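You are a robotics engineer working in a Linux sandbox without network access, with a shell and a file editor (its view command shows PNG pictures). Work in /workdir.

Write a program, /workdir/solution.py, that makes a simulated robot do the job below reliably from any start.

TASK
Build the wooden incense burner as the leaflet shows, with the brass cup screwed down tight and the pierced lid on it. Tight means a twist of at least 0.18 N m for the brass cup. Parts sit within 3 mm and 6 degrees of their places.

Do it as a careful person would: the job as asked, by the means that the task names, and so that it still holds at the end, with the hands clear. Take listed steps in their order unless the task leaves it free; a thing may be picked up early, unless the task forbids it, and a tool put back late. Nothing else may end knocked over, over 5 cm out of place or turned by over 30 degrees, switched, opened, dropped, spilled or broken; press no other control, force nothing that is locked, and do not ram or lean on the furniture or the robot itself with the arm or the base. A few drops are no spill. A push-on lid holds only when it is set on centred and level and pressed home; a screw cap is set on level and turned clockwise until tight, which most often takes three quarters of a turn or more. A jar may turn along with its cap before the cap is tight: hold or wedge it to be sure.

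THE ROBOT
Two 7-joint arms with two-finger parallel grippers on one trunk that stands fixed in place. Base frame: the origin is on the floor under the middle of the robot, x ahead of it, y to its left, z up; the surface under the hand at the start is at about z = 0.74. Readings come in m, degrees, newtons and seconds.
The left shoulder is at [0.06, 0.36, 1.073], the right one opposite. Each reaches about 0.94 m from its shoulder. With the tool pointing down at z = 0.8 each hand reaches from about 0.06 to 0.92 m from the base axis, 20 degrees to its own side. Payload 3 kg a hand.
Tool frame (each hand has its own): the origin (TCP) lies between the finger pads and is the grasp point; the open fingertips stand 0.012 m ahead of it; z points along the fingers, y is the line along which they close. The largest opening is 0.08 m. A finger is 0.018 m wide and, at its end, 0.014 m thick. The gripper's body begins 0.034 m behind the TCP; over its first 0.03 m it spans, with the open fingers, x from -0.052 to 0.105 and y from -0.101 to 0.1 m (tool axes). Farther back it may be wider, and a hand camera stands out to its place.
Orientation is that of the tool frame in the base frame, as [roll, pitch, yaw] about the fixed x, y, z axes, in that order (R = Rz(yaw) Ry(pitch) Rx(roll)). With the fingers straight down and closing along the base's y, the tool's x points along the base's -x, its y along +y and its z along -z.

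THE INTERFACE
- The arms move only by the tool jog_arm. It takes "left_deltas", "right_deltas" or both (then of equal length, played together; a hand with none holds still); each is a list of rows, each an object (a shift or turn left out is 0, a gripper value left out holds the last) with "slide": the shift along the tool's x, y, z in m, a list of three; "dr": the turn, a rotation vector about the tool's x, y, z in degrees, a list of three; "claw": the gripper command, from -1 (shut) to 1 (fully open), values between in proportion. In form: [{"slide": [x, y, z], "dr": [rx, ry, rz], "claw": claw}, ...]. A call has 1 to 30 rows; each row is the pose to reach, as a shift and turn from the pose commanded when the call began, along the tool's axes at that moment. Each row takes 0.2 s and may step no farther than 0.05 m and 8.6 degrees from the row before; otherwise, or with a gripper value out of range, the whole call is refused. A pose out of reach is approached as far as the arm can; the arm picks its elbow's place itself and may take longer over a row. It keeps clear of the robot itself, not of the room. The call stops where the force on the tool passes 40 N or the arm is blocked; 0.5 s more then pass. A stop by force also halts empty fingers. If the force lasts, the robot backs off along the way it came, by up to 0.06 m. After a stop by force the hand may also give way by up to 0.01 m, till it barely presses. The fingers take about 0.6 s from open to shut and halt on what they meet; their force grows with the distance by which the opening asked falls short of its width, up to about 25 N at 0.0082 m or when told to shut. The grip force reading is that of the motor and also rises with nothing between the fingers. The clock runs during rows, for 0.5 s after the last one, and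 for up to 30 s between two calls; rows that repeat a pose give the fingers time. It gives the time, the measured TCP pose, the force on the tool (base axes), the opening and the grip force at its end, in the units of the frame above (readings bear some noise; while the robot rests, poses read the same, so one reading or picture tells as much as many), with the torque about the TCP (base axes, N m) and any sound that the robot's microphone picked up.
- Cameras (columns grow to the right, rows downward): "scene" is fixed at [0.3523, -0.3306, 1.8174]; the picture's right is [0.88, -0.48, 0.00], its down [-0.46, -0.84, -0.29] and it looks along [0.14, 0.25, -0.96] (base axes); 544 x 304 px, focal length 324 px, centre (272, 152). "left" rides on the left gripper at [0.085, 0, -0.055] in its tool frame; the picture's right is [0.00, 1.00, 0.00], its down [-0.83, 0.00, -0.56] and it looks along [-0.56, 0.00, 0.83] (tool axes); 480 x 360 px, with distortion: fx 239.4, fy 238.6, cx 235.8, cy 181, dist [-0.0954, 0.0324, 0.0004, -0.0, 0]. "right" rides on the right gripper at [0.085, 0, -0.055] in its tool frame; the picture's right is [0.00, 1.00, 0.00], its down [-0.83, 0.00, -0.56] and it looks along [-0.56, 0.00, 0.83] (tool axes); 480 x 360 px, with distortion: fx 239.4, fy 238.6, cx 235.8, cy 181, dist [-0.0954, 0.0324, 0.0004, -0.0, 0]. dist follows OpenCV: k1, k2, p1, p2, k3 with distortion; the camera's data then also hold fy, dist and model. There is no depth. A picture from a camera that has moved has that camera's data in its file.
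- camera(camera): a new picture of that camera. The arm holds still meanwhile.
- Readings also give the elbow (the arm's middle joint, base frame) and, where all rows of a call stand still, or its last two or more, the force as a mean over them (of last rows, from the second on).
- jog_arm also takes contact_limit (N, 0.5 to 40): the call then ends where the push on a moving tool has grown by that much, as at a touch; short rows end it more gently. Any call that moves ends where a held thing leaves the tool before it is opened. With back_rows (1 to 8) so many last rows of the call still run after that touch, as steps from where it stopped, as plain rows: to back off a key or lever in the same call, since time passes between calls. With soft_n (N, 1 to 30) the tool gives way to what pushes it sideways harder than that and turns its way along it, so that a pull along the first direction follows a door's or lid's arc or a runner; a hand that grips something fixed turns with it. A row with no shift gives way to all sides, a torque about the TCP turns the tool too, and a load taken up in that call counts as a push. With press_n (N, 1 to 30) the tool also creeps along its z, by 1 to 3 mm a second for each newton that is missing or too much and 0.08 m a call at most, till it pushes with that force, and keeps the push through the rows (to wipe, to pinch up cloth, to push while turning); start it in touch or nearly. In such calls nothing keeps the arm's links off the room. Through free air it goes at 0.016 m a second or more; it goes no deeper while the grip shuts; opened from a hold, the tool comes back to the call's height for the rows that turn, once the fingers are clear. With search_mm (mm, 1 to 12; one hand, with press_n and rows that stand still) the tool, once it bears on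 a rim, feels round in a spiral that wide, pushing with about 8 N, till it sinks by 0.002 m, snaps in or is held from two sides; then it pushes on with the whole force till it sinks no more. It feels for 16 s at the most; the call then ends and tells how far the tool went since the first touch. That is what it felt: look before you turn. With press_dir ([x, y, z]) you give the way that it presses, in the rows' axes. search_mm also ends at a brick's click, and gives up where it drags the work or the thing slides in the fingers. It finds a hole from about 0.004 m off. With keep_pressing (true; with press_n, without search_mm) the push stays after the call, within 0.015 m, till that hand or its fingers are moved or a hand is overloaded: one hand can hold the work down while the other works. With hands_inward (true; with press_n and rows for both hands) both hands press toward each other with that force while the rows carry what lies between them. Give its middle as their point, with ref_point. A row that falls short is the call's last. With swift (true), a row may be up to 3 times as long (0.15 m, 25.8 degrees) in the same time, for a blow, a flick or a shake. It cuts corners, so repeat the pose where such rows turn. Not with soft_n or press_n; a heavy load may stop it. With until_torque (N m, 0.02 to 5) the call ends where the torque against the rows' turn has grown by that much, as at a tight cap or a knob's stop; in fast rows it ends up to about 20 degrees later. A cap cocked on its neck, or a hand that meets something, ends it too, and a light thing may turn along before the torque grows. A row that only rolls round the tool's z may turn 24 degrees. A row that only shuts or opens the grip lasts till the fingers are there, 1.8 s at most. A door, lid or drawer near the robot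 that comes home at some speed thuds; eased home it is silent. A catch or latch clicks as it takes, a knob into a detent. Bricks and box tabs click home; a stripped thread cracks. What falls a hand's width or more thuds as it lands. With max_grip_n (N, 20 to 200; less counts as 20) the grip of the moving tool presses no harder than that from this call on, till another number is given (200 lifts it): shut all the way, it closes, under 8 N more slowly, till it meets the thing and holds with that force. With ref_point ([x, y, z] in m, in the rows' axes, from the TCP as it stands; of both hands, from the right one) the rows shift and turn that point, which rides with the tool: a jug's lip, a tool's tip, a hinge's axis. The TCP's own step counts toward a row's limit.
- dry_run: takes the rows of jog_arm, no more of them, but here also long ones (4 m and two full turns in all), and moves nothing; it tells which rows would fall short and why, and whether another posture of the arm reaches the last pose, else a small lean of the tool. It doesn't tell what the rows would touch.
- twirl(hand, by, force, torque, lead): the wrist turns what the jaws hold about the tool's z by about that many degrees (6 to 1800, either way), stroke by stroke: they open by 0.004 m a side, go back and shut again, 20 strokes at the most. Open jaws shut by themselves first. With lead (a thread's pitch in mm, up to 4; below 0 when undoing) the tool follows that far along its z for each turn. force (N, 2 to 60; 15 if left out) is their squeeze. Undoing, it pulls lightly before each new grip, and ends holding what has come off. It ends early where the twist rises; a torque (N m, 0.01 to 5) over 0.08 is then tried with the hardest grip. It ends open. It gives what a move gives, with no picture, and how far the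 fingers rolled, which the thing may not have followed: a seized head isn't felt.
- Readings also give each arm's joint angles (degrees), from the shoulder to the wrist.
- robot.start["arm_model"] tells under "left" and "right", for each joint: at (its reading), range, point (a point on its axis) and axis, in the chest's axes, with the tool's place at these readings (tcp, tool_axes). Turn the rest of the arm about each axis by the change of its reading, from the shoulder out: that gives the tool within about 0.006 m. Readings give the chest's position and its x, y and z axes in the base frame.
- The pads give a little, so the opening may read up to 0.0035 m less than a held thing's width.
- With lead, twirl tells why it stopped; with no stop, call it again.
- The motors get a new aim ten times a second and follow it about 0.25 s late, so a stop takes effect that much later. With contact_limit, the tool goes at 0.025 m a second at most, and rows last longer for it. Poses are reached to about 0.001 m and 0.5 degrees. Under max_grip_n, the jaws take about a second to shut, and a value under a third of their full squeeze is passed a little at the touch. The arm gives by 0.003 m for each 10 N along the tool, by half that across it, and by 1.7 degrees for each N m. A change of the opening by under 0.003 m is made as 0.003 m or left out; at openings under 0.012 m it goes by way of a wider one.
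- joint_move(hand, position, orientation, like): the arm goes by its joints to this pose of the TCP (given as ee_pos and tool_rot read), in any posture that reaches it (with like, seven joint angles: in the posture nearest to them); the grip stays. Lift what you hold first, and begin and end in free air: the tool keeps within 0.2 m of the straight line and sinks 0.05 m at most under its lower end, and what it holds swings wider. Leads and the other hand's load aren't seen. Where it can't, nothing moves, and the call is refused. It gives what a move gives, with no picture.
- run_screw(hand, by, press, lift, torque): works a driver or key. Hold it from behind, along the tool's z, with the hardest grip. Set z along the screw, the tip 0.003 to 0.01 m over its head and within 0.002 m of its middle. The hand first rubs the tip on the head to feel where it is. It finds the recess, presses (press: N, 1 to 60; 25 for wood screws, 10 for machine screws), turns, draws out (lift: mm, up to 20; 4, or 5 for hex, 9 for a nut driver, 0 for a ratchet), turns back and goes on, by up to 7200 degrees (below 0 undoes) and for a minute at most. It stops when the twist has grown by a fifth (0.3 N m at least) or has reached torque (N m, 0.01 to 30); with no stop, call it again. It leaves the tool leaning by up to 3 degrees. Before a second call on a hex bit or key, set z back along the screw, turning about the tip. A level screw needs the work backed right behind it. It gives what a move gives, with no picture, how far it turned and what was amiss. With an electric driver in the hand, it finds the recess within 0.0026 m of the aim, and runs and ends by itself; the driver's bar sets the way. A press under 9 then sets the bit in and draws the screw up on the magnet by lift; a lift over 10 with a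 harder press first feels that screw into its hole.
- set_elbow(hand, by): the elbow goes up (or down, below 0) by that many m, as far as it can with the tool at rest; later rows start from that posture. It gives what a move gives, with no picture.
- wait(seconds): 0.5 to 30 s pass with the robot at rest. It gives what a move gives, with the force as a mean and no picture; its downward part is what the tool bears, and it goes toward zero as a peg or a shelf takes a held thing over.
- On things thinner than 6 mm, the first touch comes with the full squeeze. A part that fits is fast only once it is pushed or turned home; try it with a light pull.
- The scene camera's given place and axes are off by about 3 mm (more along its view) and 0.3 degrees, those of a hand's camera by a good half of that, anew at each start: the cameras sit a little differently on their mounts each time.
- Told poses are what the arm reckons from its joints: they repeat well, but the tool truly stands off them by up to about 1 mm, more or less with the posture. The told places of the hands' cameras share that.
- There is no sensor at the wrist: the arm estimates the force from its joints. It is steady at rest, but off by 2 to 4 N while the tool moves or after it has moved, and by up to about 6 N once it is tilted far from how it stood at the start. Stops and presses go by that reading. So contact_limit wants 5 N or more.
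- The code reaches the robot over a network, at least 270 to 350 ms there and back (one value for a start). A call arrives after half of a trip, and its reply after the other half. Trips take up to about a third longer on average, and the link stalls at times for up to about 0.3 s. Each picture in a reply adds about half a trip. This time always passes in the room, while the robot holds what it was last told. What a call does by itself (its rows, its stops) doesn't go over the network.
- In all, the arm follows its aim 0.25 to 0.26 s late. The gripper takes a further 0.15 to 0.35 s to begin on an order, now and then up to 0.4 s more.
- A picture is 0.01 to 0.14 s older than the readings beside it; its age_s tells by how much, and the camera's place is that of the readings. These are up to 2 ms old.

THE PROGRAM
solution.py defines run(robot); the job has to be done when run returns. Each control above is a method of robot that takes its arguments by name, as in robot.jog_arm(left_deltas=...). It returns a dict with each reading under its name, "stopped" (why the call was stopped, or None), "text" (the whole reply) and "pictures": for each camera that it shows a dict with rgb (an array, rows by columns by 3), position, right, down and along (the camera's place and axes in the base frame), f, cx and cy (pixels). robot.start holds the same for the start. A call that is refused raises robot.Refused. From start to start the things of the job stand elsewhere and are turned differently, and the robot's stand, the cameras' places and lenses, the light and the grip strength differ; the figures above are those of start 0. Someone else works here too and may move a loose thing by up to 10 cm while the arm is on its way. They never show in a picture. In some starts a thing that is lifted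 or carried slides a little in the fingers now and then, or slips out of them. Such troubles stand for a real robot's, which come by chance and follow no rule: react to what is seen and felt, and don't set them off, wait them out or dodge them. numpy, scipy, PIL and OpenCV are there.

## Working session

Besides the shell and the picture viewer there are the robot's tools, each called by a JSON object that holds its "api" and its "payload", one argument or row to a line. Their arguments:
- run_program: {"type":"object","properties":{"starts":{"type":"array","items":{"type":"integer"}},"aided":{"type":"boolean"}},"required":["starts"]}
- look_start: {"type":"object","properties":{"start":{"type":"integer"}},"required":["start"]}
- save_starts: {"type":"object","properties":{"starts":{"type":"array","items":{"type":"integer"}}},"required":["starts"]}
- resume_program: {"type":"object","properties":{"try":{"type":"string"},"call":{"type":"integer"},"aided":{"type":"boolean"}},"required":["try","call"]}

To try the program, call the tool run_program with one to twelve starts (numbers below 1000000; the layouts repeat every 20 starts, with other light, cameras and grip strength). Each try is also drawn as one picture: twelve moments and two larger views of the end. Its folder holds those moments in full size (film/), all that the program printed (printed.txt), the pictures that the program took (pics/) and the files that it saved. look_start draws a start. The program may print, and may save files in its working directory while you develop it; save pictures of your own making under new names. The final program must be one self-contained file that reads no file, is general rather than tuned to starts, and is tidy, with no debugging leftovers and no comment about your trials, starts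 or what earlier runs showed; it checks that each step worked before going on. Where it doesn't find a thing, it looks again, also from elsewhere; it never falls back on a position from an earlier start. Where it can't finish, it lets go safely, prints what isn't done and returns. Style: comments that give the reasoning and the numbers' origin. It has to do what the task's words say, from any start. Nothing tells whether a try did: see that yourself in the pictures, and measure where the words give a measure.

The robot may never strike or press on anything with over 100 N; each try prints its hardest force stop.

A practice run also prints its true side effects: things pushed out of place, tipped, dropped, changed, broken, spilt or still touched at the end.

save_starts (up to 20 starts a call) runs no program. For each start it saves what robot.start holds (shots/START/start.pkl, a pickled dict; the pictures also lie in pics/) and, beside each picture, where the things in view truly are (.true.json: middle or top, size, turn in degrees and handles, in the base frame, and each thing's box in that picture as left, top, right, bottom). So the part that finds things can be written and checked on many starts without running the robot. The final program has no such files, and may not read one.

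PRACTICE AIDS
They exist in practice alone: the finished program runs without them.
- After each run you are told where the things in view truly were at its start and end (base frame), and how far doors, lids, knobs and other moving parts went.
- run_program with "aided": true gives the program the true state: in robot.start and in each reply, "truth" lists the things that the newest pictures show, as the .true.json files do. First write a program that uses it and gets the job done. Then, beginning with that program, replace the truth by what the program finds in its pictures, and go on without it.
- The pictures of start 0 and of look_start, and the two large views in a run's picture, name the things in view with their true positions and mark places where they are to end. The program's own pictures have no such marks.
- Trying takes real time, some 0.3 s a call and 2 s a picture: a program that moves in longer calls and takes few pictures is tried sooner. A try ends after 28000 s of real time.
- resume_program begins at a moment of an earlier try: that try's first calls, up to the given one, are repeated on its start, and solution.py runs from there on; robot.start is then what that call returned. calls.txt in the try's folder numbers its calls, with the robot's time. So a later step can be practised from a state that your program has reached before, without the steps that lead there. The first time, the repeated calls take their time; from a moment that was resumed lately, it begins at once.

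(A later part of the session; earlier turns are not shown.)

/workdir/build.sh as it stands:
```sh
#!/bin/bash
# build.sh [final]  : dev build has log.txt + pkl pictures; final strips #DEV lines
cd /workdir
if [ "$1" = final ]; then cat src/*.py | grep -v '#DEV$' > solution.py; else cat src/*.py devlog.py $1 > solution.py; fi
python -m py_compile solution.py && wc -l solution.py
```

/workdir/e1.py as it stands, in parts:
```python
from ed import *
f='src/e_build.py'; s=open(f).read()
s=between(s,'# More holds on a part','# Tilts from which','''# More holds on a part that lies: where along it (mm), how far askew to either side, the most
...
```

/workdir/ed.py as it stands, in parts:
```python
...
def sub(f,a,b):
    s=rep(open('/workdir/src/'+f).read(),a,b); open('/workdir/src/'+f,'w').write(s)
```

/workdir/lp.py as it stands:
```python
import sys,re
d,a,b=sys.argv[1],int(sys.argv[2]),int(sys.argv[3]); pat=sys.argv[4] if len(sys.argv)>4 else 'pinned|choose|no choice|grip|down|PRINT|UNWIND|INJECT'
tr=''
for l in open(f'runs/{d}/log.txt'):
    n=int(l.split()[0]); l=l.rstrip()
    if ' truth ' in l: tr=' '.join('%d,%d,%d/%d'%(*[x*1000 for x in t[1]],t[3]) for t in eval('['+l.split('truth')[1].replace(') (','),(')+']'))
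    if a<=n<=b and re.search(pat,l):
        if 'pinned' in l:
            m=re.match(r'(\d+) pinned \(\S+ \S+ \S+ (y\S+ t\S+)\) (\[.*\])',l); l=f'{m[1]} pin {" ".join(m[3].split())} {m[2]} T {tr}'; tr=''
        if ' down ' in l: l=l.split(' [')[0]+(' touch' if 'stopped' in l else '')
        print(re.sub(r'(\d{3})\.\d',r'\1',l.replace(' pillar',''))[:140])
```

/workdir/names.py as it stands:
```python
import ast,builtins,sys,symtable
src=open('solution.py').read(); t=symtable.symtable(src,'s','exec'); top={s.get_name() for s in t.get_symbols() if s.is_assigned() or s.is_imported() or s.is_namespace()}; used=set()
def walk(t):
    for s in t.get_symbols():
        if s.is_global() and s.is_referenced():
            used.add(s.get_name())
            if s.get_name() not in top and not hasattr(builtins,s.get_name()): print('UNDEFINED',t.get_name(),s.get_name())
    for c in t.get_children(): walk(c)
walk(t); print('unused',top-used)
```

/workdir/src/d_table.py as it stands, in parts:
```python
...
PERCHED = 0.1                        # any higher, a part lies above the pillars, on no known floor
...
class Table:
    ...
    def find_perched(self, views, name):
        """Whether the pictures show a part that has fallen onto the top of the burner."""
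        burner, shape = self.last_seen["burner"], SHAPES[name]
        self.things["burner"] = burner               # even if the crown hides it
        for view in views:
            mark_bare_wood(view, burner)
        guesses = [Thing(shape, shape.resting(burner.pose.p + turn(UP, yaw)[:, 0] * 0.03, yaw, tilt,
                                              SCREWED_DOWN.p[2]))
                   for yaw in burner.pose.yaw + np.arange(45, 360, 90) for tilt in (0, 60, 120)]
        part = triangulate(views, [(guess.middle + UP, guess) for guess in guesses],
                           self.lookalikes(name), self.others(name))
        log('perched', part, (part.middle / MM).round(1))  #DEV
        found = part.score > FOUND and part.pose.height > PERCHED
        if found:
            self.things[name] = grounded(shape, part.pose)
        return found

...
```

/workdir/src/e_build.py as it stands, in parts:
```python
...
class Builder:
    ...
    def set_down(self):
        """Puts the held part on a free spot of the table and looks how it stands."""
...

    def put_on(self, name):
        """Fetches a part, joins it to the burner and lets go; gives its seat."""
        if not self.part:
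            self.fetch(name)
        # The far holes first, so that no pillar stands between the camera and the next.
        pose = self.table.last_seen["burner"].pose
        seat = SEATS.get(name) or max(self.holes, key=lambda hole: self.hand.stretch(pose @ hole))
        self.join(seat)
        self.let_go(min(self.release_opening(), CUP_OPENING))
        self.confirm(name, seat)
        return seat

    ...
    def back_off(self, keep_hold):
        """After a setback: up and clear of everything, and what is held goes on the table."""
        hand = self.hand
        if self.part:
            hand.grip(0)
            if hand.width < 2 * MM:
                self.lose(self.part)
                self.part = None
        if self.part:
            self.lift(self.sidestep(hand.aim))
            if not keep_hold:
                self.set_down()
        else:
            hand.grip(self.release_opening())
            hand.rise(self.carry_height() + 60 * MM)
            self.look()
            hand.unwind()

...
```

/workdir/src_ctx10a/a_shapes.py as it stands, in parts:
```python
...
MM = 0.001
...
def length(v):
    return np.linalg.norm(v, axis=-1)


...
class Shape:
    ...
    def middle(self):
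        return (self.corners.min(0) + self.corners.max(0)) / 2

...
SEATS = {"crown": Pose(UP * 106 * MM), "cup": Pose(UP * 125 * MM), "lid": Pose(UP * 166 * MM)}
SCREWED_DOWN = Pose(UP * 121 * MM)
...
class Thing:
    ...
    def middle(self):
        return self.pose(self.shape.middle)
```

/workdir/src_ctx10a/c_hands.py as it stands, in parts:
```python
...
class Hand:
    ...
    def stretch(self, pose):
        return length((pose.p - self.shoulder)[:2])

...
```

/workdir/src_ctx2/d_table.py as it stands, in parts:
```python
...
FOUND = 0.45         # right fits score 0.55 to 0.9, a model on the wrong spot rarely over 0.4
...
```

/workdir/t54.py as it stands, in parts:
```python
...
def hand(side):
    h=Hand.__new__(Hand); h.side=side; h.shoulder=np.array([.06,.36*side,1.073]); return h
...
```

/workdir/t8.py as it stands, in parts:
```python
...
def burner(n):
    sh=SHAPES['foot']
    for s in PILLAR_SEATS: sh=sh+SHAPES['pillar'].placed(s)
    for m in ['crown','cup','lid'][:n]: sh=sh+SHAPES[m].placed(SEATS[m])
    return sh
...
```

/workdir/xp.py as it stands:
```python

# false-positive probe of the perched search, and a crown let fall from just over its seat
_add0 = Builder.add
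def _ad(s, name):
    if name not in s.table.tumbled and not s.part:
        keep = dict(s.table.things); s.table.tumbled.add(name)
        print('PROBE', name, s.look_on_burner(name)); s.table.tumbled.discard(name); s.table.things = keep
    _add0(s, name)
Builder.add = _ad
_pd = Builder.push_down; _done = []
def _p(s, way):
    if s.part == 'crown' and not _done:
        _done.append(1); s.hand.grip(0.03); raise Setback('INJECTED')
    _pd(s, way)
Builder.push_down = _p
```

```bash
cd /workdir && python lp.py 080_start410 130 180 'perched|PRINT|count|close|grip|choose|no choice|pinned|>>|sits|truth' | cut -c1-150; echo; python lp.py 080_start407 205 492 'perched|PRINT|count|close|grip|choose|no choice|pinned|>>|sits' | sed 's/np.float64//g' | cut -c1-135
```

```text
134 PRINT Setback: INJECTED.
137 choose right -20.6 23 (390 60.0 771 y-240 t21.4) 169
138   >> jog_arm heard: thud
144 truth ('crown', [0.434, 0.091, 0.77], 118, 0)
151 perched (506 -161 767 y-56.9 t6.3)s0.19 [ 509 -162  798]
152 choose right -18.5 -63 (455 50.4 772 y28.4 t21.5) 6
154 truth ('crown', [0.434, 0.091, 0.77], 118, 0)
157 close crown (434 90.8 740 y28.5 t0.0)s0.86
160 grip crown 0.0056 (-0.1 31.3 47.1 y-0.1 t21.4)
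162 choose right -19.9 -22 (550 -193 878 y42.2 t21.5) 3
164 truth ('crown', [0.519, -0.16, 0.926], 132, 0)
171 sits crown (524 -159 740 y40.2 t0.1)s0.70 (525 -159 846 y40.4 t0.1)s0.79 off [-0.2 -0.2 -0.4] 0.05
178 perched (524 -169 805 y-141 t103)s0.63 [ 504 -185  799. ]
178 PRINT PROBE cup False
179 choose right -10.1 -21 (398 -320 782 y30.3 t0.0) 54

208   >> jog_arm heard: thud, thud, thud, thud
208 PRINT Setback: INJECTED.
209   >> jog_arm heard: thud, thud
219 perched (504 27.3 772 y-173 t52.2)s0.66 [480  24.7 791]
223 count (562 48.4 740 y6.5 t0.1)s0.67 [0.   0.   0.06 0.03] [(5.2), (3.7), (3.7), (3.8)]
235 pin [ 465. -218. 747] y49.3 t87.3 T -140,1006,9/90 465,-217,749/90 571,70,805/90 348,-253,749/90 480,26,792/52
238 choose right 20.4 -16 (478 -201 753 y50.0 t0.0) 171
242 close (441 -244 748 y49.3 t90.0)s0.54
245 grip 0.0158 (56.7 -0.3 4.2 y-0.1 t89.8)
246 no choice right 0
247 choose right -37.9 -27 (550 -260 752 y30.0 t0.2) 217
261 pin [ 532 -272 748] y-147 t85.0 T -140,1006,9/90 532,-271,748/90 571,70,805/90 348,-253,749/90 480,26,792/52
262 choose right -19.8 -24 (549 -260 756 y32.9 t135) 177
266 close (562 -253 748 y-149 t90.0)s0.47
269 grip 0.0158 (-15.3 -0.1 -5.1 y-182 t44.8)
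271 choose right -32.7 -26 (590 -260 795 y30.0 t135) 243
285 pin [ 597 -255 775] y22.9 t0.3 T -140,1006,9/90 598,-255,775/180 571,70,805/90 348,-253,749/90 480,26,792/52
286 choose right -19.7 -18 (597 -256 796 y37.9 t0.0) 54
290 close (597 -255 739 y22.9 t0.0)s0.65
293 grip 0.0158 (0.4 0.2 56.2 y14.9 t0.1)
295 choose right -5.9 -11 (586 81.3 841 y74.1 t0.2) 6
298 choose right -5.7 -11 (587 80.0 840 y73.6 t0.2) 6
301 PRINT Setback: the right hand has met something.
304 choose right -15.9 -40 (470 220 796 y60.0 t0.1) 270
318 pin [472. 220 775] y46.0 t0.1 T -140,1006,9/90 471,221,775/180 572,70,804/90 348,-253,749/90 480,26,792/52
321 choose left -19.8 20 (472 220 796 y-44.0 t0.0) 54
325 close (470 220 740 y46.0 t0.0)s0.72
328 grip 0.0156 (0.0 0.2 55.6 y-90.1 t0.2)
330 choose left -5.3 16 (594 22.5 839 y-61.3 t0.3) 6
333 choose left -5.0 16 (592 23.8 840 y-61.2 t0.3) 6
342 sits (561 49.5 740 y6.0 t0.2)s0.52 (592 25.1 786 y6.6 t0.3)s0.73 off [-0.1  0.7 -0.2] 0.03
349 pin [ 348 -253 747. ] y-206 t88.1 T -140,1006,9/90 572,70,805/90 348,-253,749/90 480,26,792/52
352 choose right -10.7 -89 (366 -262 756 y-26.6 t135) 145
356 close (380 -270 748 y-206 t90.0)s0.51
359 grip 0.016 (-15.1 0.2 -3.9 y-181 t45.1)
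361 choose right -28.9 -21 (590 -300 796 y30.0 t134) 260
376 pin [ 598 -294 775] y24.3 t0.1 T -140,1006,9/90 572,70,805/90 598,-294,775/0 480,26,792/52
377 choose right -19.9 -28 (598 -294 796 y24.3 t0.0) 54
381 close (598 -294 739 y24.3 t0.0)s0.71
384 grip 0.0156 (-0.1 -0.1 55.4 y-0.2 t0.1)
386 choose right -5.1 -11 (586 79.4 840 y74.0 t0.2) 6
389 choose right -5.2 -11 (586 79.8 840 y74.1 t0.3) 6
392 PRINT Setback: the right hand has met something.
395 choose right -15.9 -40 (470 220 795 y60.0 t0.2) 270
409 pin [471 220 775] y-6.6 t0.2 T -140,1006,9/90 572,70,804/90 471,221,775/0 480,26,792/52
412 choose left -19.9 27 (471 220 796 y-36.6 t0.0) 54
416 close (470 220 740 y-6.6 t0.0)s0.72
419 grip 0.0156 (-0.7 -0.4 55.3 y-29.8 t0.2)
421 choose left -3.8 -33 (587 79.5 840 y-105 t0.2) 6
424 choose left -3.7 -33 (587 80.3 840 y-106 t0.3) 6
427 PRINT Setback: the left hand has met something.
430 choose left -16.7 32 (510 220 795 y-30.0 t0.2) 255
444 pin [507 221 775] y0.7 t0.2 T -140,1006,9/90 572,70,804/90 507,222,775/0 480,26,792/52
445 choose left -19.7 18 (507 221 796 y-44.3 t0.0) 54
449 close (507 222 740 y0.7 t0.0)s0.67
452 grip 0.0158 (-0.2 -0.0 55.4 y-45.1 t0.1)
453   >> jog_arm stopped in row 8 (left hand): the held thing left the tool; the commanded pose is now the measured one
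453 PRINT Setback: the part slipped out of the fingers.
464 perched (507 46.7 786 y-149 t9.8)s0.08 [512  44.  817]
466 count (561 49.2 740 y6.0 t0.1)s0.55 [0.01 0.02 0.   0.68] [(6.5), (3.6), (3.7), (1.2)]
472 pin [507 221 775] y-20.6 t0.0 T -140,1006,9/90 572,70,804/90 507,222,775/0 480,26,792/52
473 choose left -19.3 42 (507 221 796 y-20.6 t0.0) 53
477 close (507 221 740 y-20.6 t0.0)s0.70
480 grip 0.0156 (-0.2 -0.3 55.7 y-0.1 t0.1)
482 choose left -4.2 12 (588 79.8 840 y-60.8 t0.2) 6
485 choose left -4.2 12 (587 80.6 841 y-61.0 t0.3) 6
488 PRINT Setback: the left hand has met something.
491 choose left -16.2 28 (510 260 795 y-30.0 t0.2) 249
```

```bash
cd /workdir && cat > /tmp/e.py <<'E'
from ed import sub
E_,D_='e_build.py','d_table.py'
sub(E_,'''            if not keep_hold:
                self.set_down()
''','''            if not keep_hold:
                self.counted = False                 # a crown that is lifted can draw a pillar out
                self.set_down()
''')
sub(E_,'''    def put_on(self, name):
''','''    def next_hole(self):
        """The farthest, so that no pillar stands between the camera and the next.

        One that has failed twice waits, as a fallen pillar may lie across it.
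        """
        def rank(hole):
            place = self.table.last_seen["burner"].pose @ hole
            failures = sum(length((tool.p - place.p)[:2]) < 10 * MM for tool in self.failed)
            return failures // 2 - self.hand.stretch(place)

        return min(self.holes, key=rank)

    def put_on(self, name):
''')
sub(E_,'''        # The far holes first, so that no pillar stands between the camera and the next.
        pose = self.table.last_seen["burner"].pose
        seat = SEATS.get(name) or max(self.holes, key=lambda hole: self.hand.stretch(pose @ hole))
''','''        seat = SEATS.get(name) or self.next_hole()
''')
sub(D_,'''        found = part.score > FOUND and part.pose.height > PERCHED
''','''        # Under the crown's floor so little of it would show that it could fit by chance.
        found = part.score > FOUND and part.middle[2] > burner.pose(SCREWED_DOWN.p)[2]
''')
E
PYTHONPATH=. python /tmp/e.py && sed -n '/^class Pose/,/^def /p' src/a_shapes.py | head -60;  ./xb.sh "def run(robot): auto2(robot)"
```

```text
class Pose:
    """A rigid placement; a @ b chains two of them, pose(points) places points."""

    def __init__(self, p=(0, 0, 0), R=None):
        self.p = np.array(p, float)
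        self.R = np.eye(3) if R is None else R

    def __call__(self, points):
        return np.asarray(points, float) @ self.R.T + self.p

    def __matmul__(self, other):
        return Pose(self(other.p), self.R @ other.R)

    def inverse(self):
        return Pose(-self.R.T @ self.p, self.R.T)

    def shifted(self, by):
        return Pose(self.p + by, self.R)

    def raised(self, by):
        return self.shifted(UP * by)

    def at_height(self, height):
        return self.raised(height - self.height)

    @property
    def height(self):
        return self.p[2] - TABLE_Z

    @property
    def axis(self):
        return self.R[:, 2]

    @property
    def yaw(self):
        return bearing(self.R[:, 1]) - 90

    @property
    def tilt(self):
        return angle_between(self.axis, UP)


def difference(a, b):
```

{"api": "resume_program", "payload": {
  "try": "070_start16",
  "call": 657,
  "aided": true
}}

```text
start 16: the program ran to its end; ended at 1193 s after 62 calls; force stops 0; side effects: burner crown was dropped, not set down; burner cup was dropped, not set down; burner lid was dropped, not set down; picture: runs/081_start16/film.png
truly, at the start (base frame, m): burner foot middle [0.505, 0.09, 0.806], turned -174.0 degrees; brass pillar middle [0.576, 0.354, 0.791], turned -72.0 degrees; brass pillar middle [0.591, 0.311, 0.791], turned -72.0 degrees; brass pillar middle [0.605, 0.267, 0.791], turned -72.0 degrees; brass pillar middle [0.619, 0.223, 0.791], turned -72.0 degrees; burner crown middle [0.39, -0.187, 0.77], turned 70.0 degrees; pierced lid middle [0.543, -0.247, 0.766], turned -97.0 degrees; brass cup middle [0.675, -0.245, 0.766], turned -13.0 degrees; pillar rack middle [0.598, 0.289, 0.753], turned -72.0 degrees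; leaflet middle [0.84, 0.084, 0.873], turned -88.0 degrees
truly, at the end (base frame, m): burner foot middle [0.514, 0.094, 0.806], turned 164.0 degrees; burner crown middle [0.514, 0.094, 0.876], turned 74.0 degrees; pierced lid middle [0.514, 0.094, 0.932], turned 122.0 degrees; brass cup middle [0.514, 0.094, 0.887], turned -65.0 degrees; pillar rack middle [0.598, 0.289, 0.753], turned -72.0 degrees
58 []
```

```bash
cd /workdir && ./build.sh final && python names.py; awk 'length>100' solution.py; grep -n 'log(\|DEV\|open(\|pickle\|truth' solution.py; grep -n -i 'trial\|start [0-9]\|earlier run\|tried\|in tests\|practice' solution.py; python -m pyflakes solution.py 2>&1 | head; cp solution.py solution_final_v3.py; cp -r src src_ctx10b
```

```text
2066 solution.py
unused {'run'}
750:    # Against the foot's wood and brass its colour misleads, so a poor fit is tried at other angles.
python3.13: No module named pyflakes
```

{"api": "run_program", "payload": {
  "starts": [500,501,502,503,504,505,506,507,508,509,510,511]
}}

```text
start 500: the program ran to its end; ended at 613 s after 382 calls; force stops 0; side effects: none; picture: runs/082_start500/film.png
truly, at the start (base frame, m): burner foot middle [0.532, -0.096, 0.806], turned 93.0 degrees; brass pillar middle [0.559, 0.22, 0.791], turned -124.0 degrees; brass pillar middle [0.533, 0.182, 0.791], turned -124.0 degrees; brass pillar middle [0.508, 0.144, 0.791], turned -124.0 degrees; brass pillar middle [0.482, 0.106, 0.791], turned -124.0 degrees; burner crown middle [0.663, -0.283, 0.77], turned -142.0 degrees; pierced lid middle [0.436, -0.282, 0.766], turned -97.0 degrees; brass cup middle [0.577, -0.483, 0.766], turned 106.0 degrees; pillar rack middle [0.52, 0.163, 0.753], turned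 -124.0 degrees; leaflet middle [0.872, 0.051, 0.873], turned -85.0 degrees
truly, at the end (base frame, m): burner foot middle [0.539, -0.088, 0.806], turned 89.0 degrees; brass pillar middle [0.512, -0.06, 0.821], turned -116.0 degrees; brass pillar middle [0.511, -0.115, 0.821], turned -168.0 degrees; brass pillar middle [0.567, -0.116, 0.821], turned -118.0 degrees; brass pillar middle [0.568, -0.061, 0.821], turned 147.0 degrees; burner crown middle [0.54, -0.088, 0.876], turned -91.0 degrees; pierced lid middle [0.54, -0.088, 0.932], turned -110.0 degrees; brass cup middle [0.539, -0.088, 0.887], turned 146.0 degrees
Setback: the part slipped out of the fingers.
Setback: the crown isn't where it was.
The incense burner is built.

start 501: the program ran to its end; ended at 572 s after 369 calls; force stops 0; side effects: none; picture: runs/082_start501/film.png
truly, at the start (base frame, m): burner foot middle [0.652, 0.058, 0.806], turned 19.0 degrees; brass pillar middle [0.536, 0.351, 0.791], turned -80.0 degrees; brass pillar middle [0.544, 0.306, 0.791], turned -80.0 degrees; brass pillar middle [0.552, 0.261, 0.791], turned -80.0 degrees; brass pillar middle [0.56, 0.215, 0.791], turned -80.0 degrees; burner crown middle [0.593, -0.209, 0.77], turned -70.0 degrees; pierced lid middle [0.636, -0.336, 0.766], turned -69.0 degrees; brass cup middle [0.637, -0.423, 0.766], turned -58.0 degrees; pillar rack middle [0.548, 0.283, 0.753], turned -80.0 degrees
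truly, at the end (base frame, m): burner foot middle [0.656, 0.055, 0.806], turned 12.0 degrees; brass pillar middle [0.623, 0.076, 0.821], turned -111.0 degrees; brass pillar middle [0.635, 0.022, 0.821], turned -155.0 degrees; brass pillar middle [0.689, 0.033, 0.821], turned -108.0 degrees; burner crown middle [0.656, 0.054, 0.876], turned -78.0 degrees; pierced lid middle [0.656, 0.055, 0.932], turned -98.0 degrees; brass cup middle [0.656, 0.055, 0.887], turned -68.0 degrees; pillar rack middle [0.548, 0.283, 0.753], turned -80.0 degrees
Setback: the crown isn't where it was.
The incense burner is built.

start 502: the program ran to its end; ended at 1028 s after 617 calls; force stops 0; side effects: none; picture: runs/082_start502/film.png
truly, at the start (base frame, m): burner foot middle [0.642, 0.001, 0.806], turned 160.0 degrees; brass pillar middle [0.639, 0.33, 0.791], turned -99.0 degrees; brass pillar middle [0.632, 0.284, 0.791], turned -99.0 degrees; brass pillar middle [0.624, 0.239, 0.791], turned -99.0 degrees; brass pillar middle [0.617, 0.193, 0.791], turned -99.0 degrees; burner crown middle [0.388, -0.008, 0.77], turned 9.0 degrees; pierced lid middle [0.628, -0.382, 0.766], turned -83.0 degrees; brass cup middle [0.64, -0.239, 0.766], turned -143.0 degrees; pillar rack middle [0.628, 0.261, 0.753], turned -99.0 degrees
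truly, at the end (base frame, m): burner foot middle [0.643, 0.007, 0.806], turned 155.0 degrees; brass pillar middle [0.606, -0.006, 0.821], turned -116.0 degrees; brass pillar middle [0.657, -0.03, 0.821], turned -70.0 degrees; brass pillar middle [0.63, 0.044, 0.821], turned -70.0 degrees; brass pillar middle [0.68, 0.021, 0.821], turned -145.0 degrees; burner crown middle [0.643, 0.007, 0.876], turned -25.0 degrees; pierced lid middle [0.644, 0.007, 0.932], turned -110.0 degrees; brass cup middle [0.643, 0.007, 0.887], turned -153.0 degrees; pillar rack middle [0.626, 0.259, 0.753], turned -99.0 degrees
Setback: the pillar has slid in the fingers.
Setback: the pillar isn't where it seemed to be.
Setback: the pillar has slid in the fingers.
Setback: the pillar has slid in the fingers.
Setback: the pillar isn't where it was.
Setback: the pillar isn't where it seemed to be.
Setback: the pillar has slid in the fingers.
Setback: the pillar isn't where it seemed to be.
Setback: the pillar has slid in the fingers.
The incense burner is built.

start 503: the program ran to its end; ended at 542 s after 345 calls; force stops 0; side effects: none; picture: runs/082_start503/film.png
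truly, at the start (base frame, m): burner foot middle [0.53, -0.019, 0.806], turned 80.0 degrees; brass pillar middle [0.677, 0.256, 0.791], turned -97.0 degrees; brass pillar middle [0.671, 0.21, 0.791], turned -97.0 degrees; brass pillar middle [0.665, 0.165, 0.791], turned -97.0 degrees; brass pillar middle [0.659, 0.119, 0.791], turned -97.0 degrees; burner crown middle [0.596, -0.21, 0.77], turned 45.0 degrees; pierced lid middle [0.74, -0.434, 0.766], turned -55.0 degrees; brass cup middle [0.599, -0.346, 0.766], turned -167.0 degrees; pillar rack middle [0.668, 0.187, 0.753], turned -97.0 degrees
truly, at the end (base frame, m): burner foot middle [0.533, -0.013, 0.806], turned 75.0 degrees; brass pillar middle [0.514, 0.021, 0.821], turned -89.0 degrees; brass pillar middle [0.499, -0.034, 0.821], turned 178.0 degrees; brass pillar middle [0.554, -0.048, 0.821], turned -138.0 degrees; brass pillar middle [0.568, 0.007, 0.821], turned -135.0 degrees; burner crown middle [0.533, -0.014, 0.876], turned 75.0 degrees; pierced lid middle [0.533, -0.013, 0.932], turned -54.0 degrees; brass cup middle [0.533, -0.013, 0.887], turned -167.0 degrees
Setback: the lid isn't where it was.
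The incense burner is built.

start 504: the program ran to its end; ended at 553 s after 350 calls; force stops 0; side effects: none; picture: runs/082_start504/film.png
truly, at the start (base frame, m): burner foot middle [0.627, 0.072, 0.806], turned 21.0 degrees; brass pillar middle [0.531, 0.34, 0.791], turned -82.0 degrees; brass pillar middle [0.538, 0.294, 0.791], turned -82.0 degrees; brass pillar middle [0.545, 0.249, 0.791], turned -82.0 degrees; brass pillar middle [0.552, 0.203, 0.791], turned -82.0 degrees; burner crown middle [0.649, -0.152, 0.77], turned 97.0 degrees; pierced lid middle [0.402, -0.091, 0.766], turned 109.0 degrees; brass cup middle [0.654, -0.32, 0.766], turned -40.0 degrees; pillar rack middle [0.542, 0.271, 0.753], turned -82.0 degrees
truly, at the end (base frame, m): burner foot middle [0.629, 0.08, 0.806], turned 4.0 degrees; burner crown middle [0.629, 0.08, 0.876], turned 94.0 degrees; pierced lid middle [0.63, 0.08, 0.932], turned 67.0 degrees; brass cup middle [0.629, 0.08, 0.887], turned -67.0 degrees; pillar rack middle [0.542, 0.271, 0.753], turned -82.0 degrees
The incense burner is built.

start 505: the program ran to its end; ended at 575 s after 376 calls; force stops 0; side effects: none; picture: runs/082_start505/film.png
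truly, at the start (base frame, m): burner foot middle [0.52, 0.033, 0.806], turned 152.0 degrees; brass pillar middle [0.66, 0.332, 0.791], turned -94.0 degrees; brass pillar middle [0.656, 0.286, 0.791], turned -94.0 degrees; brass pillar middle [0.653, 0.24, 0.791], turned -94.0 degrees; brass pillar middle [0.65, 0.194, 0.791], turned -94.0 degrees; burner crown middle [0.636, -0.223, 0.77], turned 86.0 degrees; pierced lid middle [0.66, -0.098, 0.766], turned 96.0 degrees; brass cup middle [0.649, 0.042, 0.766], turned 94.0 degrees; pillar rack middle [0.655, 0.263, 0.753], turned -94.0 degrees; leaflet middle [0.837, 0.129, 0.873], turned -97.0 degrees
truly, at the end (base frame, m): burner foot middle [0.527, 0.028, 0.806], turned 137.0 degrees; brass pillar middle [0.526, 0.067, 0.821], turned -118.0 degrees; brass pillar middle [0.488, 0.027, 0.821], turned -76.0 degrees; brass pillar middle [0.566, 0.03, 0.821], turned -121.0 degrees; brass pillar middle [0.528, -0.011, 0.821], turned -121.0 degrees; burner crown middle [0.527, 0.028, 0.876], turned 137.0 degrees; pierced lid middle [0.527, 0.028, 0.932], turned 70.0 degrees; brass cup middle [0.527, 0.028, 0.887], turned 133.0 degrees; pillar rack middle [0.655, 0.263, 0.753], turned -94.0 degrees
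The incense burner is built.

start 506: the program ran to its end; ended at 552 s after 352 calls; force stops 0; side effects: none; picture: runs/082_start506/film.png
truly, at the start (base frame, m): burner foot middle [0.489, 0.129, 0.806], turned 159.0 degrees; brass pillar middle [0.643, 0.402, 0.791], turned -91.0 degrees; brass pillar middle [0.642, 0.356, 0.791], turned -91.0 degrees; brass pillar middle [0.641, 0.31, 0.791], turned -91.0 degrees; brass pillar middle [0.64, 0.264, 0.791], turned -91.0 degrees; burner crown middle [0.578, -0.109, 0.77], turned 136.0 degrees; pierced lid middle [0.434, -0.281, 0.766], turned 33.0 degrees; brass cup middle [0.753, -0.148, 0.766], turned -170.0 degrees; pillar rack middle [0.642, 0.333, 0.753], turned -91.0 degrees
truly, at the end (base frame, m): burner foot middle [0.492, 0.133, 0.806], turned 147.0 degrees; brass pillar middle [0.484, 0.171, 0.821], turned -111.0 degrees; brass pillar middle [0.454, 0.125, 0.821], turned -60.0 degrees; brass pillar middle [0.531, 0.141, 0.821], turned -66.0 degrees; brass pillar middle [0.5, 0.094, 0.821], turned -110.0 degrees; burner crown middle [0.492, 0.133, 0.876], turned 146.0 degrees; pierced lid middle [0.492, 0.134, 0.932], turned 20.0 degrees; brass cup middle [0.492, 0.133, 0.887], turned 157.0 degrees; pillar rack middle [0.642, 0.333, 0.753], turned -91.0 degrees
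The incense burner is built.

start 507: the program ran to its end; ended at 549 s after 335 calls; force stops 0; side effects: none; picture: runs/082_start507/film.png
truly, at the start (base frame, m): burner foot middle [0.531, 0.044, 0.806], turned 3.0 degrees; brass pillar middle [0.686, 0.344, 0.791], turned -98.0 degrees; brass pillar middle [0.679, 0.298, 0.791], turned -98.0 degrees; brass pillar middle [0.673, 0.253, 0.791], turned -98.0 degrees; brass pillar middle [0.667, 0.207, 0.791], turned -98.0 degrees; burner crown middle [0.573, -0.17, 0.77], turned 145.0 degrees; pierced lid middle [0.791, -0.333, 0.766], turned 12.0 degrees; brass cup middle [0.708, -0.193, 0.766], turned 121.0 degrees; pillar rack middle [0.676, 0.276, 0.753], turned -98.0 degrees; leaflet middle [0.899, -0.042, 0.873], turned -91.0 degrees
truly, at the end (base frame, m): burner foot middle [0.534, 0.05, 0.806], turned -1.0 degrees; brass pillar middle [0.562, 0.021, 0.821], turned -123.0 degrees; brass pillar middle [0.507, 0.079, 0.821], turned -126.0 degrees; brass pillar middle [0.506, 0.022, 0.821], turned -162.0 degrees; brass pillar middle [0.563, 0.077, 0.821], turned -79.0 degrees; burner crown middle [0.535, 0.05, 0.876], turned 178.0 degrees; pierced lid middle [0.535, 0.05, 0.932], turned 3.0 degrees; brass cup middle [0.534, 0.05, 0.887], turned 127.0 degrees; pillar rack middle [0.676, 0.276, 0.753], turned -98.0 degrees
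The incense burner is built.

start 508: the program ran to its end; ended at 558 s after 341 calls; force stops 0; side effects: none; picture: runs/082_start508/film.png
truly, at the start (base frame, m): burner foot middle [0.675, -0.105, 0.806], turned 79.0 degrees; brass pillar middle [0.649, 0.15, 0.791], turned -125.0 degrees; brass pillar middle [0.622, 0.112, 0.791], turned -125.0 degrees; brass pillar middle [0.596, 0.074, 0.791], turned -125.0 degrees; brass pillar middle [0.57, 0.036, 0.791], turned -125.0 degrees; burner crown middle [0.434, -0.174, 0.77], turned 124.0 degrees; pierced lid middle [0.557, -0.491, 0.766], turned -58.0 degrees; brass cup middle [0.706, -0.266, 0.766], turned -131.0 degrees; pillar rack middle [0.609, 0.093, 0.753], turned -125.0 degrees; leaflet middle [0.874, -0.063, 0.873], turned -85.0 degrees
truly, at the end (base frame, m): burner foot middle [0.68, -0.101, 0.806], turned 61.0 degrees; brass pillar middle [0.641, -0.111, 0.821], turned 164.0 degrees; brass pillar middle [0.669, -0.062, 0.821], turned -131.0 degrees; brass pillar middle [0.691, -0.138, 0.821], turned -152.0 degrees; brass pillar middle [0.718, -0.09, 0.821], turned -87.0 degrees; burner crown middle [0.68, -0.1, 0.876], turned 61.0 degrees; pierced lid middle [0.679, -0.1, 0.932], turned -81.0 degrees; brass cup middle [0.68, -0.101, 0.887], turned -178.0 degrees
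The incense burner is built.

start 509: the program ran to its end; ended at 562 s after 351 calls; force stops 0; side effects: none; picture: runs/082_start509/film.png
truly, at the start (base frame, m): burner foot middle [0.384, -0.058, 0.806], turned -105.0 degrees; brass pillar middle [0.552, 0.338, 0.791], turned -82.0 degrees; brass pillar middle [0.559, 0.292, 0.791], turned -82.0 degrees; brass pillar middle [0.565, 0.247, 0.791], turned -82.0 degrees; brass pillar middle [0.572, 0.201, 0.791], turned -82.0 degrees; burner crown middle [0.607, -0.112, 0.77], turned -75.0 degrees; pierced lid middle [0.616, -0.365, 0.766], turned 155.0 degrees; brass cup middle [0.524, -0.257, 0.766], turned -77.0 degrees; pillar rack middle [0.562, 0.27, 0.753], turned -82.0 degrees; leaflet middle [0.811, -0.032, 0.873], turned -85.0 degrees
truly, at the end (base frame, m): burner foot middle [0.386, -0.052, 0.806], turned -119.0 degrees; brass pillar middle [0.376, -0.015, 0.821], turned -152.0 degrees; brass pillar middle [0.348, -0.063, 0.821], turned 163.0 degrees; brass pillar middle [0.424, -0.041, 0.821], turned -61.0 degrees; brass pillar middle [0.397, -0.09, 0.821], turned -152.0 degrees; burner crown middle [0.387, -0.052, 0.876], turned -29.0 degrees; pierced lid middle [0.387, -0.051, 0.932], turned 153.0 degrees; brass cup middle [0.386, -0.052, 0.887], turned -95.0 degrees; pillar rack middle [0.562, 0.27, 0.753], turned -82.0 degrees
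The incense burner is built.

start 510: the program ran to its end; ended at 572 s after 354 calls; force stops 0; side effects: none; picture: runs/082_start510/film.png
truly, at the start (base frame, m): burner foot middle [0.519, -0.16, 0.806], turned -48.0 degrees; brass pillar middle [0.594, 0.19, 0.791], turned -82.0 degrees; brass pillar middle [0.6, 0.144, 0.791], turned -82.0 degrees; brass pillar middle [0.606, 0.099, 0.791], turned -82.0 degrees; brass pillar middle [0.613, 0.053, 0.791], turned -82.0 degrees; burner crown middle [0.452, 0.139, 0.77], turned 57.0 degrees; pierced lid middle [0.778, -0.317, 0.766], turned 156.0 degrees; brass cup middle [0.4, -0.318, 0.766], turned -20.0 degrees; pillar rack middle [0.603, 0.121, 0.753], turned -82.0 degrees; leaflet middle [0.836, -0.022, 0.873], turned -84.0 degrees
truly, at the end (base frame, m): burner foot middle [0.522, -0.159, 0.806], turned -51.0 degrees; brass pillar middle [0.526, -0.12, 0.821], turned -123.0 degrees; brass pillar middle [0.482, -0.154, 0.821], turned -83.0 degrees; brass pillar middle [0.561, -0.163, 0.821], turned -84.0 degrees; brass pillar middle [0.517, -0.198, 0.821], turned -129.0 degrees; burner crown middle [0.522, -0.159, 0.876], turned 39.0 degrees; pierced lid middle [0.522, -0.159, 0.932], turned 149.0 degrees; brass cup middle [0.522, -0.159, 0.887], turned -19.0 degrees
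The incense burner is built.

start 511: the program ran to its end; ended at 541 s after 354 calls; force stops 0; side effects: none; picture: runs/082_start511/film.png
truly, at the start (base frame, m): burner foot middle [0.64, 0.051, 0.806], turned -43.0 degrees; brass pillar middle [0.714, 0.33, 0.791], turned -86.0 degrees; brass pillar middle [0.718, 0.285, 0.791], turned -86.0 degrees; brass pillar middle [0.722, 0.239, 0.791], turned -86.0 degrees; brass pillar middle [0.725, 0.193, 0.791], turned -86.0 degrees; burner crown middle [0.574, -0.131, 0.77], turned -102.0 degrees; pierced lid middle [0.799, -0.399, 0.766], turned -174.0 degrees; brass cup middle [0.648, -0.272, 0.766], turned -17.0 degrees; pillar rack middle [0.72, 0.262, 0.753], turned -86.0 degrees; leaflet middle [0.957, 0.072, 0.873], turned -83.0 degrees
truly, at the end (base frame, m): burner foot middle [0.64, 0.058, 0.806], turned -52.0 degrees; brass pillar middle [0.6, 0.063, 0.821], turned -85.0 degrees; brass pillar middle [0.644, 0.097, 0.821], turned -129.0 degrees; brass pillar middle [0.679, 0.052, 0.821], turned -85.0 degrees; brass pillar middle [0.635, 0.018, 0.821], turned -132.0 degrees; burner crown middle [0.64, 0.058, 0.876], turned -142.0 degrees; pierced lid middle [0.64, 0.058, 0.932], turned 173.0 degrees; brass cup middle [0.64, 0.058, 0.887], turned -16.0 degrees
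The incense burner is built.
```

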